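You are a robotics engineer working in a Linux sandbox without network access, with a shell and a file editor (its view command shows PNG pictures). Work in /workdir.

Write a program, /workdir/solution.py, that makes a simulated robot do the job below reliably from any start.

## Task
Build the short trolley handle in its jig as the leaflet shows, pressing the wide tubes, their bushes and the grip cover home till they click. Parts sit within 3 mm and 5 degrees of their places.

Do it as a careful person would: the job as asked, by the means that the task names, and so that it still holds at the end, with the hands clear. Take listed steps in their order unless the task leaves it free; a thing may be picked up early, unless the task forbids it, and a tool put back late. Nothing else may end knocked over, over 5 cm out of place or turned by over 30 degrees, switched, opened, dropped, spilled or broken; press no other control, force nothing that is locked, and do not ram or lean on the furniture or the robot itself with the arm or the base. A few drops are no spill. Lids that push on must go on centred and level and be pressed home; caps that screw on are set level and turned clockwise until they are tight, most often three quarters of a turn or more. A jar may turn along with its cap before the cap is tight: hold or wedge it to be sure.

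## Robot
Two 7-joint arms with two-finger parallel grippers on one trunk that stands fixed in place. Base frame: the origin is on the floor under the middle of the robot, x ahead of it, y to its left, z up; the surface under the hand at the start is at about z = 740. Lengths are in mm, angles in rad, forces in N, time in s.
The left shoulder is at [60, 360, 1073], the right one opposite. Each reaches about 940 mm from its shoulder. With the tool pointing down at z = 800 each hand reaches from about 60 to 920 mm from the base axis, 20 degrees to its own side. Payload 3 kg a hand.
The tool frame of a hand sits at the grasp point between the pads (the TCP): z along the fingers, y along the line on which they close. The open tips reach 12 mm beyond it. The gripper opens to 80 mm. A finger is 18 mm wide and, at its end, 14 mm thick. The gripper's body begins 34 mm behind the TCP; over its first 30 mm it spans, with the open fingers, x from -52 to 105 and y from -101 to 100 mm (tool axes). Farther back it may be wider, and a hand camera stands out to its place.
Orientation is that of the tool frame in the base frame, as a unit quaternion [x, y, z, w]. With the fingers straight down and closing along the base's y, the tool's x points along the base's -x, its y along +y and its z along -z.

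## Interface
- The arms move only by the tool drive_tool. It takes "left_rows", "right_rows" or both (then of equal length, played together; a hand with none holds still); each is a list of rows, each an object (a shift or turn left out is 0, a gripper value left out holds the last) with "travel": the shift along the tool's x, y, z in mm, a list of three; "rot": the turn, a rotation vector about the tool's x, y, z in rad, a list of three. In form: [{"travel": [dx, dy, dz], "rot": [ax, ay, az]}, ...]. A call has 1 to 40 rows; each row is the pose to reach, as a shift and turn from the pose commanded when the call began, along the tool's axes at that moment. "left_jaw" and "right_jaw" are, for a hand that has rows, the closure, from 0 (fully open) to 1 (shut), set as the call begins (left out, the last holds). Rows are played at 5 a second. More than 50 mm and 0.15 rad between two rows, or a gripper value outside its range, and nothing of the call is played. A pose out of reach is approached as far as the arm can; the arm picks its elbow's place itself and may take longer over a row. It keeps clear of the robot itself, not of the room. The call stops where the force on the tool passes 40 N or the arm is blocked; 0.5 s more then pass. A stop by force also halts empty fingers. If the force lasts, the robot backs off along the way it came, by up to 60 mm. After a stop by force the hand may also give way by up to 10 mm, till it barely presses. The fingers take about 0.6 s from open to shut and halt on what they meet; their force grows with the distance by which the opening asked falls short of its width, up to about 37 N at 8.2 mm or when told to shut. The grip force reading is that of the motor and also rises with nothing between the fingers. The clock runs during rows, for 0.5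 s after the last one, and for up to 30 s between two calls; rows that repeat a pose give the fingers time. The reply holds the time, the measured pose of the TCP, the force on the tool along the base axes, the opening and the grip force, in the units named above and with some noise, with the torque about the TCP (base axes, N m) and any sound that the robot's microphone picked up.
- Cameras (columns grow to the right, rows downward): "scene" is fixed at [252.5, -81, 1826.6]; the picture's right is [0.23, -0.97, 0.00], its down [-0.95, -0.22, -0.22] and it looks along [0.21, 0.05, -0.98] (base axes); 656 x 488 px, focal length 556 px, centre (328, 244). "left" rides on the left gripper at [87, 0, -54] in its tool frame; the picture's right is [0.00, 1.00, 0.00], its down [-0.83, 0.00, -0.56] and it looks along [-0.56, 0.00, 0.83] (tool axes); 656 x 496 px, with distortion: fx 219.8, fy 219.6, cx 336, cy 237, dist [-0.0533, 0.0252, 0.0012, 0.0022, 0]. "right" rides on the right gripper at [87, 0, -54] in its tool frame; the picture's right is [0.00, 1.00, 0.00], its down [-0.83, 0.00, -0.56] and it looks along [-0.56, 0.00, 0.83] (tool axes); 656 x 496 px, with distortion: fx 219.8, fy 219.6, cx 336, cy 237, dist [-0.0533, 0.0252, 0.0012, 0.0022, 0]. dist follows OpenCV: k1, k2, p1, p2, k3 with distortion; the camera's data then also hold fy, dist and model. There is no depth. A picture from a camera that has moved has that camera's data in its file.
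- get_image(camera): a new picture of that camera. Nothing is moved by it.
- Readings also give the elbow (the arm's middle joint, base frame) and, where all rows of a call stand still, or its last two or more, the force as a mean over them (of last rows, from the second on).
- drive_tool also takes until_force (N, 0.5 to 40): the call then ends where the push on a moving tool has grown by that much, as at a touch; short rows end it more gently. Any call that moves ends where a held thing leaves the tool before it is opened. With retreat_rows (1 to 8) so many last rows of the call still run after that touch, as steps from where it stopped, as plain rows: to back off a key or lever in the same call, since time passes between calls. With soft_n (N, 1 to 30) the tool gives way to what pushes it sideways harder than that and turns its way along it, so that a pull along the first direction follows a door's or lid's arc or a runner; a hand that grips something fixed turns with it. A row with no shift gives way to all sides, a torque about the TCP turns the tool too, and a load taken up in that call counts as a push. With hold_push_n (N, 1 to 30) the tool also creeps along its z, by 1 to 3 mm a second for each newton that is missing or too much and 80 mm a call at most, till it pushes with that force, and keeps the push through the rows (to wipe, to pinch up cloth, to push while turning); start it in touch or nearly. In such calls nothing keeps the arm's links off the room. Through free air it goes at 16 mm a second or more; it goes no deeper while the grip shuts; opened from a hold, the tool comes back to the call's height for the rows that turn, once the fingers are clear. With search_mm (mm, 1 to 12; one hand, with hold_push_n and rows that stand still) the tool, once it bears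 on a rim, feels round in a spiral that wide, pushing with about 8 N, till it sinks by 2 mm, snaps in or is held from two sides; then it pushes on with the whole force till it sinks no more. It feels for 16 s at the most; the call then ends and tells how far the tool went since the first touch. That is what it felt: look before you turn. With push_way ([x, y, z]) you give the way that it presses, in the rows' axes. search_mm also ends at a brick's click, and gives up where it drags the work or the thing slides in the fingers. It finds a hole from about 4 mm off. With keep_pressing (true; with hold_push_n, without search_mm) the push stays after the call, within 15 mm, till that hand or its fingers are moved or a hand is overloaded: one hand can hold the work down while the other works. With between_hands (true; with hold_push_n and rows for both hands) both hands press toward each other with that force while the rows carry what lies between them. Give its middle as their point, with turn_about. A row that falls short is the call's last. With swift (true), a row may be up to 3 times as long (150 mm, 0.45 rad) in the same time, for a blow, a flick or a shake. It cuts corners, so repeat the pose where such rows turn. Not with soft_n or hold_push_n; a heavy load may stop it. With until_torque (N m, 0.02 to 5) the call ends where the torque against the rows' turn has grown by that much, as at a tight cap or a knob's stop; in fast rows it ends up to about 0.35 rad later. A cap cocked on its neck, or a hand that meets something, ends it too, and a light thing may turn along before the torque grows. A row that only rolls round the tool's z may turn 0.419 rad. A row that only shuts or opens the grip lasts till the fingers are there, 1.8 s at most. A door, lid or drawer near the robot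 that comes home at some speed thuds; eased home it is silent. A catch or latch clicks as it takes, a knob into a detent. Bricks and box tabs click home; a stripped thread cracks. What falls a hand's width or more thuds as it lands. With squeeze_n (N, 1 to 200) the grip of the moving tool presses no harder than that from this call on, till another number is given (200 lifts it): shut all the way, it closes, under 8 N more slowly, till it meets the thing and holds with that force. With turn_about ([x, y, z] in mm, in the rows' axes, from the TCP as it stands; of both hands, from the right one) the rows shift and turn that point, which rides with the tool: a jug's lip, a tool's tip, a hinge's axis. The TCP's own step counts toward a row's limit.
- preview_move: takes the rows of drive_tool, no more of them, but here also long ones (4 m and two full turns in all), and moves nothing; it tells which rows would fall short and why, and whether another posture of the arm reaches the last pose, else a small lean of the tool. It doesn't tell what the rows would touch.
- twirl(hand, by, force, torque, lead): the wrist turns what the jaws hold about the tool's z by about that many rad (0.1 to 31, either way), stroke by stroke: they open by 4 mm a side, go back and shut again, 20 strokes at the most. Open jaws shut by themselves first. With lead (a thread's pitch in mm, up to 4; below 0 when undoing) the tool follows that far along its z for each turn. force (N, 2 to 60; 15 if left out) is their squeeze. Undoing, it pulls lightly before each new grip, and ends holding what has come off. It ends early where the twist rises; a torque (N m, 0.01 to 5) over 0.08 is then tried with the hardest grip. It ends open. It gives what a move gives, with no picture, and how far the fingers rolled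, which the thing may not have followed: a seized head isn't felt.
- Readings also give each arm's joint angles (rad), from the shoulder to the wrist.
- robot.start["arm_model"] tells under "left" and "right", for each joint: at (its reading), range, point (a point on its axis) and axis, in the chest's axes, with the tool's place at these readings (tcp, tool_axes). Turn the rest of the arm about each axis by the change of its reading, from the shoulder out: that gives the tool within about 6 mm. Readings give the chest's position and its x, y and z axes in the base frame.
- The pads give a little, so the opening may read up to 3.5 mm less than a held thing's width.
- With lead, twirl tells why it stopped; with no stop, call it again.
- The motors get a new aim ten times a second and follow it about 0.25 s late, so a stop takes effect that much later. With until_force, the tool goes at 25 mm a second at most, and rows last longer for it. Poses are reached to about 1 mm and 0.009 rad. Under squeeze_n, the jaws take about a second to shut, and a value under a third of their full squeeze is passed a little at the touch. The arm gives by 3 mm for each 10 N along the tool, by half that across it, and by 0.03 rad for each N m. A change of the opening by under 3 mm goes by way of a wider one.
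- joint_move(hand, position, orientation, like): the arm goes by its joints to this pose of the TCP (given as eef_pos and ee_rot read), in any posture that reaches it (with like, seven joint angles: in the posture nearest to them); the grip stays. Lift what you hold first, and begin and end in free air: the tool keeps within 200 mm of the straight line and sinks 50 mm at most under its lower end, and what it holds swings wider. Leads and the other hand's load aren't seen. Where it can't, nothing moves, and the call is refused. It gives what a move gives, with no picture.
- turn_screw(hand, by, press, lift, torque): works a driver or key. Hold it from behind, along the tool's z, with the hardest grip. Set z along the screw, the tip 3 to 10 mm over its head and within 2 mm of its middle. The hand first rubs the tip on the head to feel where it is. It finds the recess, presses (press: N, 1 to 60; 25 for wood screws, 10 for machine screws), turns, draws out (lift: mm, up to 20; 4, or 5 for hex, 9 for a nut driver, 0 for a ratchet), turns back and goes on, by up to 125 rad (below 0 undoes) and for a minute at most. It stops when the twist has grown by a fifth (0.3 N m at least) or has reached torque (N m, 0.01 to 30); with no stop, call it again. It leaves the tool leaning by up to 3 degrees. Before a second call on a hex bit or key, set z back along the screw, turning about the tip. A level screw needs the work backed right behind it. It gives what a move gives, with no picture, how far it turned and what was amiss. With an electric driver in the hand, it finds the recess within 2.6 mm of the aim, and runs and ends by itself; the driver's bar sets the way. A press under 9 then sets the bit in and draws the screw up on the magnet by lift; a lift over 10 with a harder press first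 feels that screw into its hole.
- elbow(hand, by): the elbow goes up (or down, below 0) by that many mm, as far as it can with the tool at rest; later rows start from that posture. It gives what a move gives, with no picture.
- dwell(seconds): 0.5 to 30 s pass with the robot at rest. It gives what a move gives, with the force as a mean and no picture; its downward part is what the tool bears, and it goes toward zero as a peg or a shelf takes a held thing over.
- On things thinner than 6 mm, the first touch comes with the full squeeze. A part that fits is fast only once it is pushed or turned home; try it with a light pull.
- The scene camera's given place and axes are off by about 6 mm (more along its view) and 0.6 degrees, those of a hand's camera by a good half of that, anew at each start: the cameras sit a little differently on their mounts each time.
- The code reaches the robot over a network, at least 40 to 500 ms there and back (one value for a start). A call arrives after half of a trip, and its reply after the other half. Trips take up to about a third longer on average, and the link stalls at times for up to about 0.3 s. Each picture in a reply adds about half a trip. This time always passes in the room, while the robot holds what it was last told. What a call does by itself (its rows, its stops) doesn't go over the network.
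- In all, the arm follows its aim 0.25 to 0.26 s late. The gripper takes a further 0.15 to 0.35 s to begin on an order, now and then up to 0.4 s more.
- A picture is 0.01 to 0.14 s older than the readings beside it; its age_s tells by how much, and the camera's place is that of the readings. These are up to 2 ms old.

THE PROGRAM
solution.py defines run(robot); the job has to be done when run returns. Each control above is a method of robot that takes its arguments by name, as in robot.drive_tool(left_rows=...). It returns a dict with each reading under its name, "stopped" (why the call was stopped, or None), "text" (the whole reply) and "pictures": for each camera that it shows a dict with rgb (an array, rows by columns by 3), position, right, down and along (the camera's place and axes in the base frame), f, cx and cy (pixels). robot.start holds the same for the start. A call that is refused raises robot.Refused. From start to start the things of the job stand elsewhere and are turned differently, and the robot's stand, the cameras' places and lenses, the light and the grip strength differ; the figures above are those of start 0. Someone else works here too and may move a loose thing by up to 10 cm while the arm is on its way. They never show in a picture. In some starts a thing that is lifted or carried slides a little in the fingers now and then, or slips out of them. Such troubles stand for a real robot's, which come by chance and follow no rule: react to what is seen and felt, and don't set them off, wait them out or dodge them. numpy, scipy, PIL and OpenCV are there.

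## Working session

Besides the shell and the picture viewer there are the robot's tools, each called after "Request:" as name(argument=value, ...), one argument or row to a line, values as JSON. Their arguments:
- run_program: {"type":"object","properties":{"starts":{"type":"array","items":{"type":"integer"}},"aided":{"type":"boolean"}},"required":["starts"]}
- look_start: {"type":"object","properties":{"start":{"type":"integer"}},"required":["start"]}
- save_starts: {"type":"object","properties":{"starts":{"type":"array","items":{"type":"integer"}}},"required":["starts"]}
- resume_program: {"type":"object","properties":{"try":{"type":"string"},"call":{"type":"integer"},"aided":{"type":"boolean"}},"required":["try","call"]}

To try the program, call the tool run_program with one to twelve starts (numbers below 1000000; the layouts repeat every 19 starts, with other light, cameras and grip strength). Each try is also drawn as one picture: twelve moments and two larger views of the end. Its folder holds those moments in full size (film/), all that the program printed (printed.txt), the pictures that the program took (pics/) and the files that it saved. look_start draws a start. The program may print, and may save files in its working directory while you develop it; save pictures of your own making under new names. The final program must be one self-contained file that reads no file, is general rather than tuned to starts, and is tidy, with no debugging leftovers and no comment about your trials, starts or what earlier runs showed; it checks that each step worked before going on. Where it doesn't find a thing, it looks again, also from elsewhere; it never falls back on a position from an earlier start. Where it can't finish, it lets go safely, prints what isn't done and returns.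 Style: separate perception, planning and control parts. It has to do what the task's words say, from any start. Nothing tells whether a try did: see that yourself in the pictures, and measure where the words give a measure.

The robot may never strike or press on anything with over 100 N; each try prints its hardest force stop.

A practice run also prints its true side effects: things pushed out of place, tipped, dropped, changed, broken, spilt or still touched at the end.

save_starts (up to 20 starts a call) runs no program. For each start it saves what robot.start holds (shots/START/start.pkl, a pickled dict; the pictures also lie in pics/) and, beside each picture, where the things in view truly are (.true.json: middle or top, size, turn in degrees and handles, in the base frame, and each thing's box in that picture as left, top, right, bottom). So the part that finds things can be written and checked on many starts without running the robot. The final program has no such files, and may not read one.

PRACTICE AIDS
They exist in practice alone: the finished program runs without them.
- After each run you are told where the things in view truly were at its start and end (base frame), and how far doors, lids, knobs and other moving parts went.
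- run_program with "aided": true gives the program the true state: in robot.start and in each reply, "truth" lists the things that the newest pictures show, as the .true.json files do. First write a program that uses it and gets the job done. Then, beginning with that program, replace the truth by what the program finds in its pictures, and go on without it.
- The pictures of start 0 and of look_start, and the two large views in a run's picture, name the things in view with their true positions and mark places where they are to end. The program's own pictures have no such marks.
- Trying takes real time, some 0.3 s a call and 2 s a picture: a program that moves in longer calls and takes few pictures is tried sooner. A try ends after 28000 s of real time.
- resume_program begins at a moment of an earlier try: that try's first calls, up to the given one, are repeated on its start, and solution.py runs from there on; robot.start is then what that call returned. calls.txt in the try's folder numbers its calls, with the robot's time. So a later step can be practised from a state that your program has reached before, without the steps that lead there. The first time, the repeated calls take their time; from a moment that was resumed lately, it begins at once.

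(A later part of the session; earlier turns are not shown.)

```bash
cd /workdir; cat src/50_plan.py
```

```text
# ======================================================================
# Planning: room, ways, viewpoints and grasps
# ======================================================================

# The shut hand: blocks, the spacing of points on them, their way on opening, side margin's number, margin below.
HAND = [*(([Block((18, 14), (-5.5, 12), at=(0, 7 * side))], 4, side, 0, 1) for side in BOTH),
        *(([Block((22, 17), (-34, -5), at=(0, 18.5 * side))], 6, side, 1, 2) for side in BOTH),
        ([Block((40, 206), (-115, -34), 10), Block((25, 34), (-88, -45), at=(-40, 0))], 10, 0, 3, 4),
        ([Block((50, 190), (-160, -115), 20), cylinder(90, (-160, -108))], 14, 0, 3, 5),
        ([Block((34, 28), (-86, -48), at=(95, 0)), Block((60, 16), (-104, -68), at=(52, 0))], 14, 0, 5, 10)]
HULL = np.array([[*point, *rest] for blocks, step, *rest in HAND for block in blocks for point in block.skin(step)])
PADS = HULL[(HULL[:, 4] == 0) & (HULL[:, 2] > 11.9)]
CORNERS = HULL[ConvexHull(HULL[:, :3]).vertices]


class Terrain:
    """The height of everything on the table, spread sideways by each of a few margins."""

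    CELL, LOW, SIZE = 2.0, np.array([150.0, -800.0]), np.array([540, 860])
    MARGINS = (0, 2, 4, 6, 8, 12, 16, 20, 24, 30)
    TIGHTNESS = (np.inf, 3.0, 1.5, 0.5, 0.2)

    def __init__(self, world, *but, floor=TABLE):
        points = np.vstack([world.clutter, *(thing.skin(1.8) for thing in world.things(*but))])
        points[:, 2] += min(floor - TABLE, 40)
        tops = [np.full(self.SIZE, floor, np.float32)]
        np.maximum.at(tops[0], self.cells(points), points[:, 2].astype(np.float32))
        for more in np.diff(self.MARGINS):
            width = 2 * int(more / self.CELL) + 1
            tops.append(cv2.dilate(tops[-1], cv2.getStructuringElement(cv2.MORPH_ELLIPSE, (width, width))))
        self.tops = np.array(tops)

    def cells(self, points):
        cells = np.clip((points[..., :2] - self.LOW) / self.CELL, 0, self.SIZE - 1).astype(int)
        return cells[..., 0], cells[..., 1]

    def depth(self, points, margin):
        """How far the deepest of the points lies under the tops, for each set of points."""
        return (self.tops[(np.minimum(margin, len(self.tops) - 1), *self.cells(points))] - points[..., 2]).max(-1)

    def room(self, places, height):
        """How far the places lie from anything that stands higher than that over the table."""
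        low = (self.tops[2] < TABLE + height).astype(np.uint8)
        return cv2.distanceTransform(low, cv2.DIST_L2, 5)[self.cells(places)] * self.CELL

    @staticmethod
    def hull_at(tools, openings, hull):
        spread = np.multiply.outer(np.broadcast_to(openings, len(tools)) / 2, hull[:, 3])
        return carry(tools, hull[:, :3]) + spread[..., None] * tools[:, None, :3, 1] - hull[:, 5:] * Z

    def hand_depth(self, tools, openings, margin=0, hull=HULL):
        return self.depth(self.hull_at(tools, openings, hull), hull[:, 4].astype(int) + margin)

    def tightness(self, tools, openings):
        """A cost for how near the hand comes to anything; infinite where it touches."""
        points, costs = self.hull_at(tools, openings, HULL), np.zeros(len(tools))
        for margin, cost in enumerate(self.TIGHTNESS):
            free = np.flatnonzero(costs == 0)
            costs[free[self.depth(points[free], HULL[:, 4].astype(int) + margin) > 0]] = cost
        return costs


def lift_needed(hand, terrain, tools):
    """By how much each pose must rise for hand, arm and load to travel well clear of everything."""
    depths = [terrain.hand_depth(tools, hand.opening, 5),
              terrain.depth(hand.arm.underside(hand.arm.postures(tools)[0]), 9),
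              *(terrain.depth(carry(tools @ inverse(hand.grasp), held.shape.skin(8)), 5) for held in hand.held())]
    return np.max(depths, 0) + HEADROOM


def clear_over(hand, terrain, tool):
    return shift(z=max(lift_needed(hand, terrain, tool[None])[0], 0)) @ tool


def route(hand, terrain, goal):
    """The corners of a clear way that ends at the goal, or as near above it as is clear."""
    start, goal = clear_over(hand, terrain, hand.aim), clear_over(hand, terrain, goal)
    way = hand.arm.between(start, goal, np.linspace(0, 1, 3 * len(hand.arm.line(start, goal, 40))))
    lifts = lift_needed(hand, terrain, way)
    height = np.max(way[:, 2, 3] + lifts, where=lifts > 1, initial=0)
    corners = [hand.aim, at_height(start, max(height, start[2, 3])), at_height(goal, max(height, goal[2, 3])), goal]
    return [b for a, b in zip(corners, corners[1:]) if np.abs(a - b).max() > 1e-6] or [goal]


def strain(hand, terrain, tools, openings, lift=0.0):
    """A cost for each pose of this hand; infinite where it touches, or can't reach it or rise from it."""
    arm, costs = hand.arm, np.full(len(tools), np.inf)
    near = np.flatnonzero(arm.within_reach(tools))
    costs[near] = terrain.tightness(tools[near], np.broadcast_to(openings, len(tools))[near])
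    for rise in {0.0, lift}:
        free = np.flatnonzero(np.isfinite(costs))
        if len(free):
            postures, reached = arm.postures(shift(z=rise) @ tools[free])
            spare = np.minimum(postures - arm.limits[0], arm.limits[1] - postures).min(1)
            reached &= terrain.depth(arm.underside(postures), 8) < -5
            costs[free] += np.where(reached, 2 * np.maximum(0.4 - spare, 0), np.inf)
    for failed in hand.failures:
        costs += AWKWARD * np.exp(-np.sum(((tools - failed) / [0.25, 0.25, 0.25, 20]) ** 2, (1, 2)))
    return costs + awkwardness(arm, tools)


def awkwardness(arm, tools):
    lean = np.arccos(np.clip(-tools[:, 2, 2], -1, 1))
    across = np.maximum(-arm.outward * tools[:, 1, 3], 0)
    return 1.5 * lean ** 2 + 0.05 * arm.wrist_turn(tools) ** 2 + (across / 300) ** 2


def outlooks(hand, terrain, target, distance, count, taken=()):
    """Clear tool poses from which the camera sees the target, as unlike each other as may be."""
    tools, ranges = [], []
    for yaw, pitch, aside, more in lattice(np.arange(0, 360, 30) * DEG, np.array([-15, 0, 18]) * DEG,
                                           (-0.5, 0, 0.5), (0, 50, 120)):
        tool = aimed((0, 0, 0), yaw, pitch)
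        ray = np.array([aside, -0.3, 1])
        tools.append(shift(*target - carry(tool @ hand.mount, ray / length(ray) * (distance + more))) @ tool)
        ranges.append(more)
    tools, ranges = np.array(tools), np.array(ranges)
    costs = strain(hand, terrain, tools, hand.opening) + ranges / 50
    usable = np.isfinite(costs) & (terrain.hand_depth(tools, hand.opening, 5) < -HEADROOM) & (tools[:, 0, 3] > 330)
    tools, costs = tools[usable], costs[usable]

    def aspect(poses):
        sight = (poses @ hand.mount)[:, :3, 3] - target
        return np.c_[sight / length(sight)[:, None], 0.4 * poses[:, :2, 1]]

    chosen = []
    for _ in range(min(count, len(tools))):
        others = np.array([*taken, *chosen] or [hand.tool])
        unlike = length(aspect(tools)[:, None] - aspect(others)).min(1)
        worth = np.minimum(unlike, 0.75) if len(taken) + len(chosen) else -unlike
        chosen.append(tools[np.argmax(worth - 0.25 * costs)])
    chosen.sort(key=hand.arm.wrist_turn)
    turns = [abs(hand.arm.wrist_turn(tool) - hand.arm.wrist_turn(hand.tool)) for tool in chosen]
    return chosen[::-1] if chosen and turns[-1] < turns[0] else chosen


PITCHES = np.array([0, 6, -6, 13, -13, 24, -24, 35, -35, 45, -45]) * DEG
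PAD = lattice(np.linspace(-8, 8, 9), [0], np.linspace(-4.5, 11, 8))
PAD_BORDER = lattice(np.linspace(-11, 11, 7), [0], np.linspace(-7.5, 13, 7))


@dataclass
class Grasps:
    """Tool poses in a part's frame, with the part's width between the pads and a cost for each."""

    poses: np.ndarray
    widths: np.ndarray
    costs: np.ndarray


def pinch(shape, poses, axis):
    """Centres poses that close along an axis of the shape. Gives them, the widths, and where the pads bear."""
    border, rest = carry(poses, PAD_BORDER), np.arange(3) != axis
    met = np.array([np.all(np.abs(border - b.centre)[..., rest] <= b.half[rest], -1).any(1) for b in shape.blocks]).T
    faces = [side * np.max(np.where(met, [side * b.centre[axis] + b.half[axis] for b in shape.blocks], -99), 1)
             for side in BOTH]
    poses[:, axis, 3] = np.mean(faces, 0)
    pad, bearing = carry(poses, PAD), []
    for side, face in zip(BOTH, faces):
        pad[..., axis] = (face - 0.3 * side)[:, None]
        bearing.append(shape.holds(pad.reshape(-1, 3)).reshape(pad.shape[:2]) >= 0)
    return poses, faces[0] - faces[1], bearing[0] & bearing[1]


def grasps_of(thing):
    """The ways of taking the thing from above between flat or round sides."""
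    shape, found = thing.shape, []
    upright = shape.round and abs(thing.pose[2, 2]) > 0.9
    spins = np.arange(0, 180, 22.5) * DEG if upright else [shape.round * np.arctan2(*thing.pose[2, 1::-1])]
    for spin, axis in itertools.product(spins, [1] if shape.round else range(3)):
        part = thing.pose @ turn(Z * spin)
        if abs(part[2, axis]) > 0.6 or shape.size[axis] > FULL_OPENING - 20:
            continue
        steps = np.clip(shape.size / 20, 1.5, 9)
        counts = np.where((np.arange(3) == axis) | (np.arange(3) == 0) & upright, 0, (shape.size / 2 + 8) // steps)
        spots = carry(part, shape.centre + steps * lattice(*(np.arange(-n, n + 1) for n in counts)))
        closing = part[:3, axis]
        down = (closing[2] * closing - Z) / length(closing[:2])
        turns = np.array([np.transpose([np.cross(side * closing, down), side * closing, down]) @ turn(Y * pitch)[:3, :3]
                          for side in BOTH for pitch in PITCHES])
        turns = np.repeat(turns, len(spots), 0)
        tools = stack(turns, np.resize(spots, (len(turns), 3)) - turns @ PAD.mean(0))
        sunk = TABLE + TIP_GAP - Terrain.hull_at(tools, shape.size[axis] + SLACKS[-1], PADS)[..., 2].min(1)
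        tools[:, :3, 3] += np.maximum(sunk, 0)[:, None] * down / down[2]
        poses, widths, bearing = pinch(shape, inverse(part) @ tools[sunk < 2.5], axis)
        found.append((turn(Z * spin) @ poses, widths, bearing))
    if not found:
        return Grasps(np.zeros((0, 4, 4)), np.zeros(0), np.zeros(0))
    poses, widths, bearing = map(np.concatenate, zip(*found))
    area = bearing.sum(1)
    off_middle = np.abs(bearing @ PAD[:, 0]) / np.maximum(area, 1)
    overhang = length((poses[:, :3, 3] - shape.balance) * [1, 1, 0.15])
    costs = 3 * (1 - area / max(area.max(initial=0), 1)) + off_middle / 3 + overhang / 15
    firm = area > 0.3 * area.max(initial=0)
    return Grasps(poses[firm], widths[firm], costs[firm])


def ways_out(world, part, tools):
    """The poses through which the tools take the part away: up a little, then out from under the bezel."""
    skin, lifted = part.skin(5), shift(z=24) @ tools
    if not any(np.all(np.abs(carry(inverse(roof.pose), skin) + 55 * Z) < (98, 22, 55), 1).any()
               for roof in world.built if roof.shape is BEZEL):
        return [lifted]
    aside = carry(inverse(world.frame), tools[:, :3, 3])[:, 1]
    reach = length((tools[:, None, :3, 3] - part.skin(200))[..., :2]).max(1)
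    more = np.outer(np.sign(aside) * (reach + 30) - aside, world.frame[:3, 1])
    return [lifted, stack(lifted[:, :3, :3], lifted[:, :3, 3] + more)]


@dataclass
class Plan:
    """A part's way from where it lies to where it is let go."""

    hand: object
    thing: Thing
    grasp: np.ndarray       # the tool's pose in the part's frame
    width: float
    opening: float
    goal: np.ndarray        # the part's pose when it is let go
    cost: float
    step: Step = None       # the step that it completes, if the goal is the part's seat
    relay: object = None    # how the other hand takes the part, if the goal is in the air
    rough: bool = False     # the pads meet corners of the part, which may turn between them
    shove: bool = False     # the shut fingers push the part along instead of holding it


def cost_of(plan):
    return plan.cost if plan else 30.0


class Planner:
    """Chooses a hand, a grasp and a goal for one part. Given `holder`, that hand has it already."""

    def __init__(self, world, hands, thing, holder=None):
        self.world, self.thing, self.holder = world, thing, holder
        self.hands = [holder] if holder else hands
        self.after = Terrain(world, thing)
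        self.before = self.after if holder else Terrain(world)
        self.grasps = (Grasps(holder.grasp[None], np.array([holder.opening]), np.zeros(1)) if holder
                       else grasps_of(thing))
        self.picks = thing.pose @ self.grasps.poses
        self.usable = np.flatnonzero(
            bool(holder) | (self.before.hand_depth(self.picks, self.grasps.widths + SLACKS[-1], 0, PADS) < 0))
        self.takings = {hand: np.full((len(self.picks), len(SLACKS)), np.nan) for hand in self.hands}

    def taking(self, hand, grasps):
        """The cost of taking the part with each of these grasps and each slack of the fingers."""
        costs = self.takings[hand]
        new = np.unique(grasps[np.isnan(costs[grasps, 0])])
        for k, slack in enumerate(SLACKS if len(new) else ()):
            costs[new, k] = 0 if self.holder else k * 0.3 + strain(
                hand, self.before, self.picks[new], self.grasps.widths[new] + slack, 130)
        for tools in ways_out(self.world, self.thing, self.picks[new])[1:]:
            costs[new] += strain(hand, self.after, tools, self.grasps.widths[new])[:, None] / 2
        return costs[grasps]

    def shortlist(self, hand):
        """The cheapest way of each kind in which this hand can take the part, as plans without a goal."""
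        costs = np.vstack([self.taking(hand, some) + self.grasps.costs[some, None]
                           for some in np.array_split(self.usable, len(self.usable) // 300 + 1)])
        kinds, plans = [0.4, 0.4, 0.4, self.thing.shape.size.max() / 11], {}
        for k in np.argsort(costs.min(1))[:np.isfinite(costs.min(1)).sum()]:
            grasp, width = self.grasps.poses[self.usable[k]], self.grasps.widths[self.usable[k]]
            plan = Plan(hand, self.thing, grasp, width, width + SLACKS[costs[k].argmin()], None, costs[k].min())
            plans.setdefault(tuple(np.rint(grasp / kinds).flat), plan)
        return list(plans.values())

    def choose(self, grasps, goals, costs, step=None):
        """The cheapest plan among pairs of a grasp's number and a goal, or None."""
        ends = shift(z=2 * bool(self.holder)) @ goals @ self.grasps.poses[grasps]
        openings = self.grasps.widths[grasps] + SLACKS[-1]
        options = np.flatnonzero(ends[:, 2, 2] < -np.cos(MOST_LEAN))
        options = np.concatenate([some[self.after.hand_depth(ends[some], openings[some], 0, PADS) < 0]
                                  for some in np.array_split(options, len(options) // 5000 + 1)])
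        best, lift = None, step.entry + 2 * HEADROOM if step else 80
        for hand in self.hands:
            near = options[hand.arm.within_reach(ends[options]) & hand.arm.within_reach(self.picks[grasps[options]])]
< truncated lines 280-282 >
...rasps] + costs
            least = own[near] + awkwardness(hand.arm, ends[near])
            least += 0 if self.holder else awkwardness(hand.arm, self.picks[grasps[near]])
            order = np.argsort(least)
            for batch in np.array_split(order, len(order) // 200 + 1):
                if best and least[batch[0]] > best.cost - 0.3:
                    break
                some = near[batch]
                some = some[np.isfinite(self.taking(hand, grasps[some]).min(1))]
                if not len(some):
                    continue
                taking = self.taking(hand, grasps[some])
                total = own[some] + taking.min(1) + strain(hand, self.after, ends[some], openings[some], lift)
                k, option = total.argmin(), some[total.argmin()]
                if total[k] < (best.cost if best else np.inf):
                    width = self.grasps.widths[grasps[option]]
                    best = Plan(hand, self.thing, self.grasps.poses[grasps[option]], width,
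                                width + SLACKS[taking[k].argmin()], goals[option], total[k], step)
        return best

    def to_seat(self, step):
        """A plan that takes the part straight to its seat."""
        shape, seat = self.thing.shape, self.world.frame @ step.seat
        spins = np.array([0, 30, -30, 90] if shape.round else [0]) * DEG
        ways = [(rise, spin, S) for rise in np.unique(np.linspace(0, step.drop, 5))
                for spin in spins for S in shape.symmetries]
        goals = np.array([shift(z=rise) @ seat @ turn(Z * spin) @ S for rise, spin, S in ways])
        costs = np.array([rise / (step.drop + 1) + 0.5 * abs(spin) for rise, spin, _ in ways])
        grasps, chosen = lattice(self.usable, np.arange(len(ways))).T
        goals = goals[chosen]
        if shape.round:
            closing = self.grasps.poses[grasps, :3, 1]
            back = Rotation.from_rotvec(np.outer(np.arctan2(closing[:, 0], closing[:, 1]), Z)).as_matrix()
            goals = goals @ stack(back, 0 * closing)
        return self.choose(grasps, goals, costs[chosen], step)

    def free_spots(self):
        """Places on the table with much room round them, easy to reach and not far from the part."""
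        final = Terrain(self.world.supposing(len(STEPS), self.world.loose), self.thing)
        places = Terrain.LOW + Terrain.CELL * lattice(*(np.arange(0, count, 4) for count in Terrain.SIZE))
        room = np.minimum(self.after.room(places, 1), self.world.inland(places) - 30)
        reach = np.min([np.abs(length(places - hand.arm.shoulder[:2]) - 560) for hand in self.hands], 0)
        worth = (np.minimum(room, self.thing.shape.radius + 50) + 0.6 * np.minimum(final.room(places, 50), 140)
                 - np.maximum(reach - 110, 0) - 0.08 * length(places - self.thing.centre[:2]))
        spots = []
        for _ in range(4):
            spots.append(places[worth.argmax()])
            worth[length(places - spots[-1]) < 90] = -np.inf
        return spots

    def to_table(self, rest):
        """A plan that sets the part down on a free place, so that it comes to lie in this rest."""
        shape, size = self.thing.shape, np.abs(rest[:3, :3]) @ self.thing.shape.size
        tilt = 0.45 * np.arctan2(size[:2].min(), size[2])
        pitches = np.array([aimed((0, 0, 0), 0, pitch) for pitch in np.union1d(PITCHES, np.arange(-50, 51, 5) * DEG)])
        grasps, chosen = lattice(self.usable, np.arange(len(pitches))).T
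        parts = pitches[chosen] @ np.linalg.inv(self.grasps.poses)[grasps]
        if shape.round:
            off = np.abs(np.arcsin(np.minimum(np.abs(parts[:, 2, 2]), 1)) - np.arcsin(min(abs(rest[2, 2]), 1)))
        else:
            ups = np.array([(rest @ S)[2, :3] for S in shape.symmetries])
            off = np.arccos(np.clip((parts[:, 2, :3] @ ups.T).max(1), -1, 1))
        grasps, parts, off = grasps[off < tilt], parts[off < tilt], off[off < tilt]
        parts[:, :2, 3] -= carry(parts, [shape.centre])[:, 0, :2]
        parts[:, 2, 3] += TABLE - carry(parts, shape.corners)[..., 2].min(1)
        order = np.argsort(self.grasps.costs[grasps] + 20 * off)
        lowest = Terrain.hull_at(parts @ self.grasps.poses[grasps], self.grasps.widths[grasps], CORNERS)[..., 2].min(1)
        order = order[lowest[order] > TABLE][:1500]
        takings = np.min([self.taking(hand, grasps[order]).min(1) for hand in self.hands], 0)
        total = takings + self.grasps.costs[grasps[order]] + 20 * off[order]
        order = order[np.argsort(total)[:min(np.isfinite(total).sum(), 40)]]
        if not len(order):
            return None
        places = [(rank, shift(*spot) @ turn(Z * yaw)) for rank, spot in enumerate(self.free_spots())
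                  for yaw in np.arange(0, 360, 30) * DEG]
        goals = np.concatenate([place @ parts[order] for _, place in places])
        costs = np.concatenate([20 * off[order] + 0.3 * rank for rank, _ in places])
        clear = self.after.depth(carry(goals, shape.skin(12)), 6) < 0.5
        return self.choose(np.tile(grasps[order], len(places))[clear], goals[clear], costs[clear])


def fouls(others, openings, other_openings, hull, margin):
    """For poses of another hand in this one's frame: whether it is in the way of this one's coming or going."""
    points, hit = Terrain.hull_at(others, other_openings, hull * [1, 1, 1, 1, 1, 0]), np.zeros(len(others), bool)
    for blocks, _, side, more, _ in HAND:
        for block in blocks:
            x, y, z = np.moveaxis(points - block.centre, -1, 0)
            wide, deep, high = block.half + margin + 2 * more
            hit |= np.any((np.abs(x) < wide) & (np.abs(y - side * openings[:, None] / 2) < deep) & (z < high), 1)
    return hit


def pairings(gives, takes):
    """Pairs of grasps that two hands can have at once, cheap ones first: cost, both plans, the taker's grasp."""
    shape = gives[0].thing.shape
    ways = np.array([turn(Z * spin) @ S for spin in (0, np.pi / 2)[:1 + shape.round] for S in shape.symmetries])
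    i, j, way = lattice(*(np.arange(len(some)) for some in (gives, takes, ways))).T
    (given, give_openings, give_costs), (taken, take_openings, take_costs) = (
        [np.array(column)[k] for column in zip(*((plan.grasp, plan.opening, plan.cost) for plan in plans))]
        for plans, k in ((gives, i), (takes, j)))
    taken, costs = ways[way] @ taken, give_costs + take_costs
    relative = np.linalg.inv(given) @ taken

    def apart(some, hull, margin):
        some = some[~fouls(relative[some], give_openings[some], take_openings[some], hull, margin)]
        return some[~fouls(np.linalg.inv(relative[some]), take_openings[some], give_openings[some], hull, margin)]

    order, found = np.argsort(costs), []
    order = order[relative[order, 2, 2] < 0.2]
    for batch in np.array_split(order, len(order) // 1000 + 1):
        clear = apart(apart(batch, HULL[::12], 3)[:60], HULL, 3)
        for margin in (8, 20):
            costs[np.setdiff1d(clear, apart(clear, HULL, margin))] += 1.5
        found += list(clear[np.argsort(costs[clear])[:4]])
        if len(found) > 40:
            break
    return [(costs[k], gives[i[k]], takes[j[k]], taken[k]) for k in sorted(found, key=lambda k: costs[k])]


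def meeting(terrain, ahead, giver, relative):
    """The giver's best pose, about so far ahead, for meeting the other hand `relative` to it, and the cost."""
    facing = pose(Rotation.align_vectors([-giver.arm.outward * Y], [Z - relative[:3, 2]])[0].as_matrix())
    options = lattice((ahead - 60, ahead + 30), (-0.4, 0, 0.4), (-0.4, 0, 0.4), np.arange(0, 360, 30) * DEG)
    tools = np.array([shift(x, 0, MEETING_HEIGHT) @ turn([tilt, 0, yaw]) @ turn(Y * roll) @ facing
                      for x, yaw, tilt, roll in options])
    costs = sum(strain(hand, terrain, tools @ own @ shift(z=-back), 40)
                for hand, own in ((giver, np.eye(4)), (giver.other, relative)) for back in (0, STAND_OFF))
    return tools[costs.argmin()], 0.15 * costs.min()


def plan_handover(world, hands, planner):
    """A plan in which one hand holds the part out to the other, which can take it to its seat; or None."""
    step, part, plans = STEPS[len(world.built)], planner.thing, []
    seated = Thing(part.shape, shift(z=step.drop) @ world.seated(step).pose)
    others = [other for other in world.loose if other is not part]
    there = Planner(world.supposing(len(world.built), [seated, *others]), hands, seated)
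    for giver in planner.hands:
        gives, takes = planner.shortlist(giver), there.shortlist(giver.other)
        for cost, give, take, grasp in pairings(gives, takes)[:8] if gives and takes else ():
            tool, more = meeting(planner.after, world.jig.centre[0], giver, inverse(give.grasp) @ grasp)
            relay = replace(take, grasp=grasp)
            plans.append(replace(give, goal=tool @ inverse(give.grasp), cost=cost + more, relay=relay))
    return min((plan for plan in plans if np.isfinite(plan.cost)), key=cost_of, default=None)


def onward_cost(world, hands, plan, done):
    """What it would cost to take the part to its seat from where the plan sets it down."""
    moved = Thing(plan.thing.shape, plan.goal)
    then = world.supposing(done, [moved, *(other for other in world.loose if other is not plan.thing)])
    return 3 - 2 * moved.uprightness + cost_of(Planner(then, hands, moved).to_seat(STEPS[done]))


def plan_part(world, hands, part, holder=None):
    """The next move for the part whose turn it is: to its seat, or first to where it is better to take."""
    done, planner = len(world.built), Planner(world, hands, part, holder)
    plans = [planner.to_seat(STEPS[done])]
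    if cost_of(plans[0]) > AWKWARD:
        for detour in filter(None, map(planner.to_table, part.shape.rests)):
            detour.cost += onward_cost(world, hands, detour, done)
            plans.append(detour)
    if min(map(cost_of, plans)) > 2.5 * AWKWARD:
        plans.append(plan_handover(world, hands, planner))
    if not holder and min(map(cost_of, plans)) > 4 * AWKWARD:
        plans.append(plan_rough(world, hands, part) or plan_shove(world, hands, part))
    log('options', *[p and round(p.cost, 1) for p in plans])  # DEV
    return min(filter(None, plans), key=cost_of, default=None)


def plan_aside(world, hands, part, holder=None):
    """A move that sets the part down on a free place, if it can the way up that it is now; or None."""
    up = part.pose[2, :3]
    rests = sorted(part.shape.rests, key=lambda T: -max((T @ S)[2, :3] @ up for S in part.shape.symmetries))
    return next(filter(None, map(Planner(world, hands, part, holder).to_table, [*rests, part.pose])), None)


def plan_rough(world, hands, part):
    """A move to a free place for a part that lies askew, planned for a box round it; or None."""
    lengthwise = part.pose[:3, part.shape.size.argmax()]
    across = turn(Z * np.arctan2(lengthwise[1], lengthwise[0]))[:3, 1]
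    frame = pose(np.transpose([lengthwise, across, np.cross(lengthwise, across)]), part.centre)
    low, high = np.quantile(carry(inverse(frame), part.skin(5)), (0, 1), 0)
    size = high - low
    box = Thing(Shape(part.shape.name, part.shape.colour, [Block(size, (0, size[2]))], reversible=True),
                frame @ shift(*(low + high)[:2] / 2, low[2]))
    others = [other for other in world.loose if other is not part]
    plan = plan_aside(world.supposing(len(world.built), [box, *others]), hands, box)
    into = inverse(box.pose) @ part.pose
    return plan and replace(plan, thing=part, grasp=inverse(into) @ plan.grasp, goal=plan.goal @ into,
                            cost=plan.cost + 2 * AWKWARD, rough=True)


def strokes(world, terrain, part):
    """For each heading, the shift along the table that gives the part the most room, and the room gained."""
    ways = np.array([turn(Z * heading)[:3, 0] for heading in np.arange(0, 360, 10) * DEG])
    shifts = ways[:, None] * np.arange(0, 121, 8)[:, None]
    moved = part.skin(4) + shifts[:, :, None]
    buried = np.mean(terrain.tops[(0, *terrain.cells(moved))] > moved[..., 2] + 2, -1)
    free = np.logical_and.accumulate((buried < buried[:, :1] + 0.03) & (world.inland(moved).min(-1) > 50), 1)
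    room = np.mean(np.minimum(terrain.room(moved, 50), 140) + 2 * np.minimum(terrain.room(moved, 1), 30), -1)
    gains = np.where(free, room - room[:, :1] - 0.1 * length(shifts), 0)
    return [(some[gain.argmax()], gain.max()) for some, gain in zip(shifts, gains) if gain.max() > 5]


def pushers(part, way):
    """Tool poses with the shut fingers right behind the part, in line with its balance point."""
    skin, balance = part.skin(4), carry(part.pose, part.shape.balance)
    lane = skin[np.abs((skin - balance) @ np.cross(Z, way)) < 8]
    rear = lane[lane @ way < np.min(lane @ way) + 4]
    x, y, _ = balance + way * (np.min((rear - balance) @ way) - 20)
    heights = np.maximum(np.linspace(rear[:, 2].min() - 2, rear[:, 2].max() - 4, 4), TABLE + 1.5)
    return np.array([aimed((x, y, z + 9 * abs(np.sin(pitch))), np.arctan2(way[1], way[0]) + yaw, pitch) @ shift(z=-12)
                     for z, yaw, pitch in lattice(np.unique(heights), np.arange(0, 360, 30) * DEG, PITCHES)])


def plan_shove(world, hands, part):
    """A stroke of the shut fingers that pushes the part out to where there is more room; or None."""
    before, after, plans = Terrain(world), Terrain(world, part), []
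    for stroke, gain in strokes(world, after, part):
        tools = pushers(part, stroke / length(stroke))
        for share in np.linspace(0, 1, 12):
            tools = tools[after.hand_depth(shift(*share * stroke) @ tools, 0) < 0]
        for hand in hands if len(tools) else ():
            costs = strain(hand, before, tools, 0, 130) + strain(hand, after, shift(*stroke) @ tools, 0)
            costs += 5 * AWKWARD + (tools[:, 2, 3] - part.centre[2] - gain) / 10
            plans.append(Plan(hand, part, inverse(part.pose) @ tools[costs.argmin()], 0, 0, shift(*stroke) @ part.pose,
                              costs.min(), shove=True))
    return min((plan for plan in plans if np.isfinite(plan.cost)), key=cost_of, default=None)


def plan_rescue(world, hands, part):
    """A move away from the jig for a part that the handle would wall in before its turn, or None."""
    turns = {step.shape: k for k, step in enumerate(STEPS)}
    done, (x, y, _) = turns[part.shape], np.abs(carry(inverse(world.frame), part.centre))
    if np.hypot(max(x - 95, 0), y) > 150 or done == len(world.built):
        return None
    then = world.supposing(done, [other for other in world.loose if other is part or turns[other.shape] > done])
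    later = cost_of(Planner(then, hands, part).to_seat(STEPS[done]))
    if later < AWKWARD:
        return None
    plan = plan_aside(world, hands, part)
    log('rescue', part, later, cost_of(plan))  # DEV
    return plan if plan and plan.cost + onward_cost(then, hands, plan, done) < later else None
```

```bash
cd /workdir; cat src/60_control.py; cat dev/syn.py dev/t23.py dev/t25.py; cat dev/build.sh
```

```text
# ======================================================================
# Control: one hand
# ======================================================================

class Trouble(Exception):
    """A step did not go as planned."""


class OutOfReach(Trouble):
    """The arm could not get to a pose."""


class Hand:
    """Drives one arm in the base frame and keeps its readings."""

    def __init__(self, robot, side):
        self.robot, self.side, self.arm = robot, side, Arm(robot.start, side)
        self.other = None
        self.load, self.grasp, self.width = None, None, 0.0     # the held shape, the tool's pose in its frame
        self.rough = False                                      # whether the grasp is known only roughly
        self.overhang = 0                                       # the way in which its weight turns it about y
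        self.drops = []                                         # places at which a load has left the fingers
        self.failures = []                                      # tool poses that led to trouble
        self.balks = 0                                          # how often the load has failed to go into its seat
        self.clicks = 0
        self.read(robot.start)
        self.aim = self.tool                                    # the pose last commanded, as far as known
        self.mount = inverse(self.tool) @ camera_pose(robot.start["pictures"][side])
        self.given_mount = self.mount  # DEV
        self.home = aimed((680, 600 * self.arm.outward, 1130), 0)

    def read(self, reply):
        own = {key[len(self.side) + 1:]: value for key, value in reply.items() if key.startswith(self.side)}
        self.tool = pose(Rotation.from_quat(own["ee_rot"]).as_matrix(), own["eef_pos"])
        self.force = np.array(own.get("mean force", own["ft_force"]))
        self.opening, self.joints = own["grip_width"], np.array(own["joint angles"])
        if self.load and self.opening < 0.4 * self.width:
            self.drops.append(self.held()[0].centre)
            self.load = None

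    def held(self):
        """The part in the fingers, if any, as a list."""
        return [Thing(self.load, self.tool @ inverse(self.grasp), False)] if self.load else []

    def drive(self, poses, opening=None, **guards):
        """Plays the poses as one call. True if a touch ended it."""
        steps = [untwist(inverse(self.aim) @ T) for T in poses]
        options = {f"{self.side}_rows": [{"travel": s[:3].tolist(), "rot": s[3:].tolist()} for s in steps], **guards}
        if opening is not None:
            options[f"{self.side}_jaw"] = float(np.clip(1 - opening / FULL_OPENING, 0, 1))
        try:
            reply = self.robot.drive_tool(**options)
        except self.robot.Refused as refusal:
            raise Trouble(str(refusal)) from None
        stop, lost = self.take_reply(reply)
        short = any("out of reach" in key for key in reply) and length(self.tool[:3, 3] - poses[-1][:3, 3]) > 4
        self.aim = poses[-1]
        if stop or short or "soft_n" in options:
            same = angle_between(self.aim, self.tool) < 0.7 * DEG
            self.aim = pose((self.aim if same else self.tool)[:3, :3], self.tool[:3, 3])
        elif length(self.force) < 3.5:
            self.trust_reading(min(AIM_FILTER + length(steps[-1][:3]) / 300, 0.85))
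        trace(self, poses, options, reply)  # DEV
        if lost:
            raise Trouble("the part slipped out of the fingers")
        if "left the tool" in stop:
            nearest = np.argmin([length(untwist(inverse(self.aim) @ T) * np.repeat([1, 100], 3)) for T in poses])
            return self.follow([*self.arm.line(self.aim, poses[nearest], 20), *poses[nearest:]], **guards)
        if stop and not ("until_force" in guards and "force" in stop):
            raise Trouble(stop)
        if short and not stop:
            raise OutOfReach("a pose was out of reach")
        return bool(stop)

    def take_reply(self, reply):
        """Takes both hands' readings. Gives why the call was stopped, and whether a part was lost in it."""
        loads = self.load, self.other.load
        self.read(reply)
        self.other.read(reply)
        self.clicks += any(sound in str(reply.get("heard")) for sound in ("snap", "click"))
        return reply["stopped"] or "", loads != (self.load, self.other.load)

    def swing(self, goal):
        """Goes by the joints, through free air, to the goal in the arm's usual posture."""
        try:
            reply = self.robot.joint_move(hand=self.side, position=goal[:3, 3].tolist(),
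                                          orientation=Rotation.from_matrix(goal[:3, :3]).as_quat().tolist(),
                                          like=self.arm.postures([goal])[0][0].tolist())
        except self.robot.Refused as refusal:
            raise OutOfReach(str(refusal)) from None
        stop, lost = self.take_reply(reply)
        self.aim = self.tool if stop else goal
        trace(self, [goal], {'swing': 1}, reply)  # DEV
        if stop or lost:
            raise Trouble(stop or "the part slipped out of the fingers")

    @property
    def twisted(self):
        """Whether the arm has strayed far from its usual posture."""
        return np.abs(self.joints - self.arm.postures([self.tool])[0][0]).max() > 0.9

    def trust_reading(self, share):
        self.aim = self.aim @ twist(np.repeat([share, AIM_FILTER / 2], 3) * untwist(inverse(self.aim) @ self.tool))

    def follow(self, poses, **options):
        """Plays any number of poses. True if a touch ended the move."""
        poses = list(poses)
        while poses:
            count = next((k for k, T in enumerate(poses[:40]) if angle_between(self.aim, T) > 2.2), 40)
            if self.drive(poses[:count], **options):
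                return True
            poses = poses[count:]
        return False

    def move(self, goal, stride=40.0, **options):
        return self.follow([*self.arm.line(self.aim, goal, stride), goal], **options)

    def travel(self, corners, **options):
        """Goes along straight lines through the corners, and comes to rest at each."""
        stride = 30 if self.load else 42
        self.follow([row for start, corner in zip([self.aim, *corners], corners)
                     for row in (*self.arm.line(start, corner, stride), corner)], **options)

    def settle(self, goal, tolerance):
        """Corrects the pose till it is so near the goal, along each of the tool's axes."""
        for _ in range(4):
            if np.all(np.abs((inverse(goal) @ self.tool)[:3, 3]) < tolerance):
                break
            self.drive([goal, goal])

    def grip(self, part, plan):
        """Shuts the fingers, which stand at about the plan's grasp. True if they hold something of its width."""
        miss = untwist(inverse(part.pose @ plan.grasp) @ self.tool) * [1, 0, 1, 0, 1, 0]
        self.drive([self.aim], opening=0)
        if self.opening > 3 if plan.rough else abs(self.opening - plan.width + 0.8) < 2.2:
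            self.load, self.grasp, self.width = part.shape, plan.grasp @ twist(miss), self.opening + 0.5
            self.rough, self.balks = plan.rough, 0
            lever = np.cross(carry(part.pose, part.shape.balance) - self.tool[:3, 3], -Z) @ self.tool[:3, 1]
            self.overhang = np.sign(lever) * (abs(lever) > 15)
        return self.load is not None

    def release(self, opening):
        self.load = None
        self.drive([self.aim], opening=opening)

    def look(self):
        return View(self.robot.get_image(camera=self.side)["pictures"][self.side], self)
"""synthetic parts painted into real pictures; random resting poses"""
from scipy.optimize import minimize
TONE={'black':(-1.15,.12,.08),'gloss':(-1.2,.14,.1),'grey':(-.2,.135,.085),'white':(.35,.165,.025),'steel':(.1,.12,.04),'brass':(-.05,.38,-.62),'red':(-.45,1.0,0),'coil':(.2,.145,.065)}
def table_rgb(rgb):
    l,r,b=tones(rgb); m=(abs(l)<.1)&(abs(r)<.02)&(abs(b)<.02); return np.median(rgb[m],0)+12.
def colour_of(tab,c,dl):
    l,r,b=TONE[c]; l=l+np.asarray(dl,float); r=r+.07*np.clip(l,-.5,.3); g=l-(r+b)/3
    return tab*np.exp(np.stack([g+r,g,g+b],-1))-12
def painted(view,part,known,rng):
    v=copy.copy(view); v.__dict__.pop('_acc',None); T=inverse(v.camera)@part.pose; S=3; sh=part.shape; scr=v.screens(known)
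    px=v.pixels(carry(T,sh.corners)); lo=np.clip(px.min(0)-4,0,v.size).astype(int); hi=np.clip(px.max(0)+5,0,v.size).astype(int)
    if (hi-lo).min()<3 or carry(T,sh.corners)[:,2].min()<20: return v
    if not hasattr(view,'tab'): view.tab=table_rgb(view.rgb)
    w,h=(hi-lo)*S; im=np.zeros((h,w,4),'f'); bg=v.rgb[lo[1]:hi[1],lo[0]:hi[0]].astype('f')
    if sh is SPRING:
        a=np.linspace(0,2*np.pi*7,900); P=np.c_[5.4*np.cos(a),5.4*np.sin(a),np.clip((a-4)/(a[-1]-8),0,1)*20.8+.6]; Q=carry(T,P); ok=unhidden(Q,scr)
        for k in np.argsort(-Q[:,2]):
            if ok[k]:
                u=(v.pixels(Q[k:k+1])[0]-lo+.5)*S-.5; r=.65*v.focal[0]/Q[k,2]*S; dl=-.25+.45*np.sin(2*a[k]+1)-.05*(Q[k,2]-Q[:,2].mean())*.5
                cv2.circle(im,(int(u[0]*8),int(u[1]*8)),int(r*8),(*map(float,colour_of(view.tab,'coil',dl-.1)),1),-1,cv2.LINE_8,3)
    else:
        uv=(lattice(np.arange(h),np.arange(w))[:,::-1]+.5)/S-.5+lo; rays=v.rays(uv); dep,wh=sh.cast(inverse(T)[:3,3],rays@T[:3,:3])
        hit=np.isfinite(dep); Q=rays*np.where(hit,dep,0)[:,None]; hit[hit]=unhidden(Q[hit],scr); G=carry(v.camera,Q).reshape(h,w,3)
        n=np.cross(np.gradient(G,axis=0),np.gradient(G,axis=1)).reshape(-1,3); n/=length(n)[:,None]+1e-9; dl=.35*(np.abs(n[:,2])-1)+.08*n[:,0]
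        f=im.reshape(-1,4)
        for k,b in enumerate(sh.blocks):
            m=hit&(wh==k); f[m,:3]=colour_of(view.tab,b.colour or sh.colour,dl[m]); f[m,3]=1
    im=cv2.GaussianBlur(cv2.resize(im,tuple(hi-lo),interpolation=cv2.INTER_AREA),(0,0),.6)
    shade=1-.25*cv2.GaussianBlur(im[...,3],(0,0),2)[...,None]
    v.rgb=v.rgb.copy(); v.rgb[lo[1]:hi[1],lo[0]:hi[0]]=np.clip(bg*shade*(1-im[...,3:])+im[...,:3]+rng.normal(size=bg.shape)*im[...,3:],0,255)
    v.shares=colour_shares(v.rgb); return v
def resting(shape,W,where,rng):
    """a pose of least height near a random one on the heights of the known things"""
    under=where=='jig'; ter=Terrain(W.supposing(min(len(W.built),7),W.loose) if under else W); skin=shape.skin(2.5)
    for _ in range(300):
        base,half={'stand':(next(t for t in W.fixtures if t.shape is TUBE_STAND).pose,(90,58)),'jig':(W.frame,(125,45)),'top':(W.frame,(70,10))}[where]
        xy=carry(base,[*rng.uniform(-1,1,2)*half,0])[:2]; rests=[r for r in shape.rests if carry(r,shape.centre)[2]<20] or shape.rests
        T0=shift(*xy)@turn(Z*rng.uniform(0,6.3))@rests[rng.integers(len(rests))]; c=carry(T0,shape.balance)
        def at(x):
            T=about(c,turn([*x,0]))@T0; return shift(z=ter.depth(carry(T,skin),0))@T
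        x=minimize(lambda x:carry(at(x),shape.balance)[2],[0,0],method='Nelder-Mead',options=dict(initial_simplex=[[0,0],[.15,0],[0,.15]],xatol=.003,fatol=.02)).x
        t=Thing(shape,at(x),False); P=t.skin(2.5); con=P[P[:,2]-ter.tops[(0,*ter.cells(P))]<.7,:2]-c[:2]
        ang=np.sort(np.arctan2(con[:,1],con[:,0])); stable=len(con)>1 and (np.diff(np.r_[ang,ang[0]+2*np.pi]).max()<np.pi+.25 or length(con).min()<2)
        if stable and length(x)<.5 and oddness(t,W.things())<.03 and (where=='top' or t.centre[2]<TABLE+50) and P[:,2].min()>TABLE-.5 and t.centre[2]-TABLE>carry(T0,shape.centre)[2]+2: return t
CASES=[('024_start52',416),('027_start106',351),('027_start109',399),('027_start109',430),('027_start109',549),('028_start112',233),('028_start112',373),('028_start112',450),('028_start113',297),('028_start113',353),('028_start113',537),('024_start64',331)]
def drop_case(i):
    """hands, world without the fallen part, the part as it was found, the four views round the place, the place, the last near views"""
    if i==len(CASES):
        d='runs/032_start217'; H,W=pic_world(d); W=W.supposing(11,[t for t in W.loose if t.shape in(BAR,COVER) or t.shape is ROD and t.centre[0]>630])
        views=pics_at(d,H,444,450,0); part=refit(Thing(ROD,shift(555,-145,750.5)@turn(Z*9*DEG)@turn(X*np.pi/2)@shift(z=-52.3),False),views,W.things())
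        return list(H.values()),W,part,views,np.array([560,-160,740.]),views
    d,k=CASES[i]; d='runs/'+d; L=[l for l in open(d+'/log.txt') if l.split() and l.split()[0].isdigit() and int(l.split()[0])>k]
    fl=next(l for l in L if ' found <' in l); kf=int(fl.split()[0]); c=np.array(re.search(r'\[(.*?)\]',fl)[1].split(),float)
    B,W,hands=load_snap(d,min(j for j in pickle.load(open(d+'/snap.pkl','rb')) if j>=kf)); part=min(W.loose,key=lambda t:length(t.centre-c))
    B,W,hands=load_snap(d,min(j for j in pickle.load(open(d+'/snap.pkl','rb')) if j>k)); W.loose=[t for t in W.loose if length(t.centre-part.centre)>1]; W.hints=[]
    looks=[int(l.split()[0]) for l in L if '. look' in l]
    at=[l for l in open(d+'/log.txt') if l.split()[:2]==[str(k),'.']][0]; place=np.array([*map(float,re.search(r'T\(\[(.*?)\]',at)[1].split()[:2]),TABLE])
    return hands,W,part,view_at(d,*looks[:4]),place,view_at(d,*[j for j in looks if j<=kf][-4:])
_dc=drop_case
def drop_case(i):
    r=_dc(i); W=r[1]
    if not any(t.shape is LEAFLET_FOOT for t in W.fixtures): W.fixtures=W.fixtures+[Thing(LEAFLET_FOOT,t.pose@inverse(LEAFLET.rests[0]),False) for t in W.fixtures if t.shape is LEAFLET_ROOM]
    return r
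"""real drops: does the first guess find the part; best false merits of all shapes"""
exec(open('/workdir/dev/lib.py').read()); exec(open('/workdir/dev/syn.py').read()); cv2.setNumThreads(1)
for i in map(int,sys.argv[2:]):
    hands,W,part,views,place,near=drop_case(i); t=time.time(); F=W.finder(views,place,(220,220))
    g=W.suspect(F,part.shape); s=f'{i} {part.shape.name} e {length(g.centre-part.centre):.1f} m {g.merit:.2f} near {tried(part,near,W.things(),(2.5,2,1.5)).merit:.2f} {time.time()-t:.0f}s'
    if sys.argv[1] in 'fn':
        W.loose.append(part)
        if sys.argv[1]=='n': F=W.finder(near,part.centre,(150,150))
        for sh in (WIDE_TUBE,NARROW_TUBE,BUSH,BEZEL,SPRING,ROD):
            g=W.suspect(F,sh); s+=f' | {sh.name.split()[-1][:3]} {g.merit:.2f}'+(f' {g.centre.round().astype(int)}' if g.merit>.4 else '')
    print(s,flush=True)
"""synthetic falls onto fixtures: t25 seed n shape-words"""
exec(open('/workdir/dev/lib.py').read()); exec(open('/workdir/dev/syn.py').read()); cv2.setNumThreads(1)
N={'wide':WIDE_TUBE,'narrow':NARROW_TUBE,'bush':BUSH,'spring':SPRING,'rod':ROD,'bezel':BEZEL,'shell':SHELL,'cover':COVER,'bar':BAR}
where=sys.argv[1]; res={n:[] for n in sys.argv[3:]}
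for i in {'stand':(2,3,5,6,7,12),'jig':(0,1,4,12),'top':(0,1,4)}[where]:
    hands,W,part,views,place,near=drop_case(i); W.loose.append(part)
    for n in res:
        for k in range(int(sys.argv[2])):
            rng=np.random.default_rng([i,k]); f=f'/tmp/rest_{where}_{i}_{n}_{k}.npy'
            if not os.path.exists(f): t=resting(N[n],W,where,rng); np.save(f,t.pose if t else np.eye(4))
            t=Thing(N[n],np.load(f),False)
            if t.pose[2,3]==0: continue
            if sorted(len(matter_seen(t,v,v.screens(W.things()))) for v in views)[-2]<50: res[n].append('hid'); continue
            vs=[painted(v,t,W.things(),rng) for v in views]; F=W.finder(vs,(place+t.centre)/2,(220,220)); W.doubts=[]; r='--(%.2f)'%tried(t,vs,W.things(),(2.5,1.5)).merit
            for j in range(3):
                g=W.suspect(F,t.shape)
                if g.merit<=.2: break
                if length(g.centre-t.centre)<8: r=f'{j}:{g.merit:.2f}'; break
                W.doubts.append(g)
            res[n].append(r)
for n,r in res.items(): print(where,n,f"{sum(':' in x for x in r)}/{sum(x!='hid' for x in r)}",*r)
#!/bin/bash
cd /workdir
if [ "$1" = final ]; then cat src/*.py | grep -v '# DEV$' > solution.py
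else cat src/*.py dev/fmt.py dev/rec.py $@ > solution.py; fi
python -m py_compile solution.py && wc -l solution.py
```

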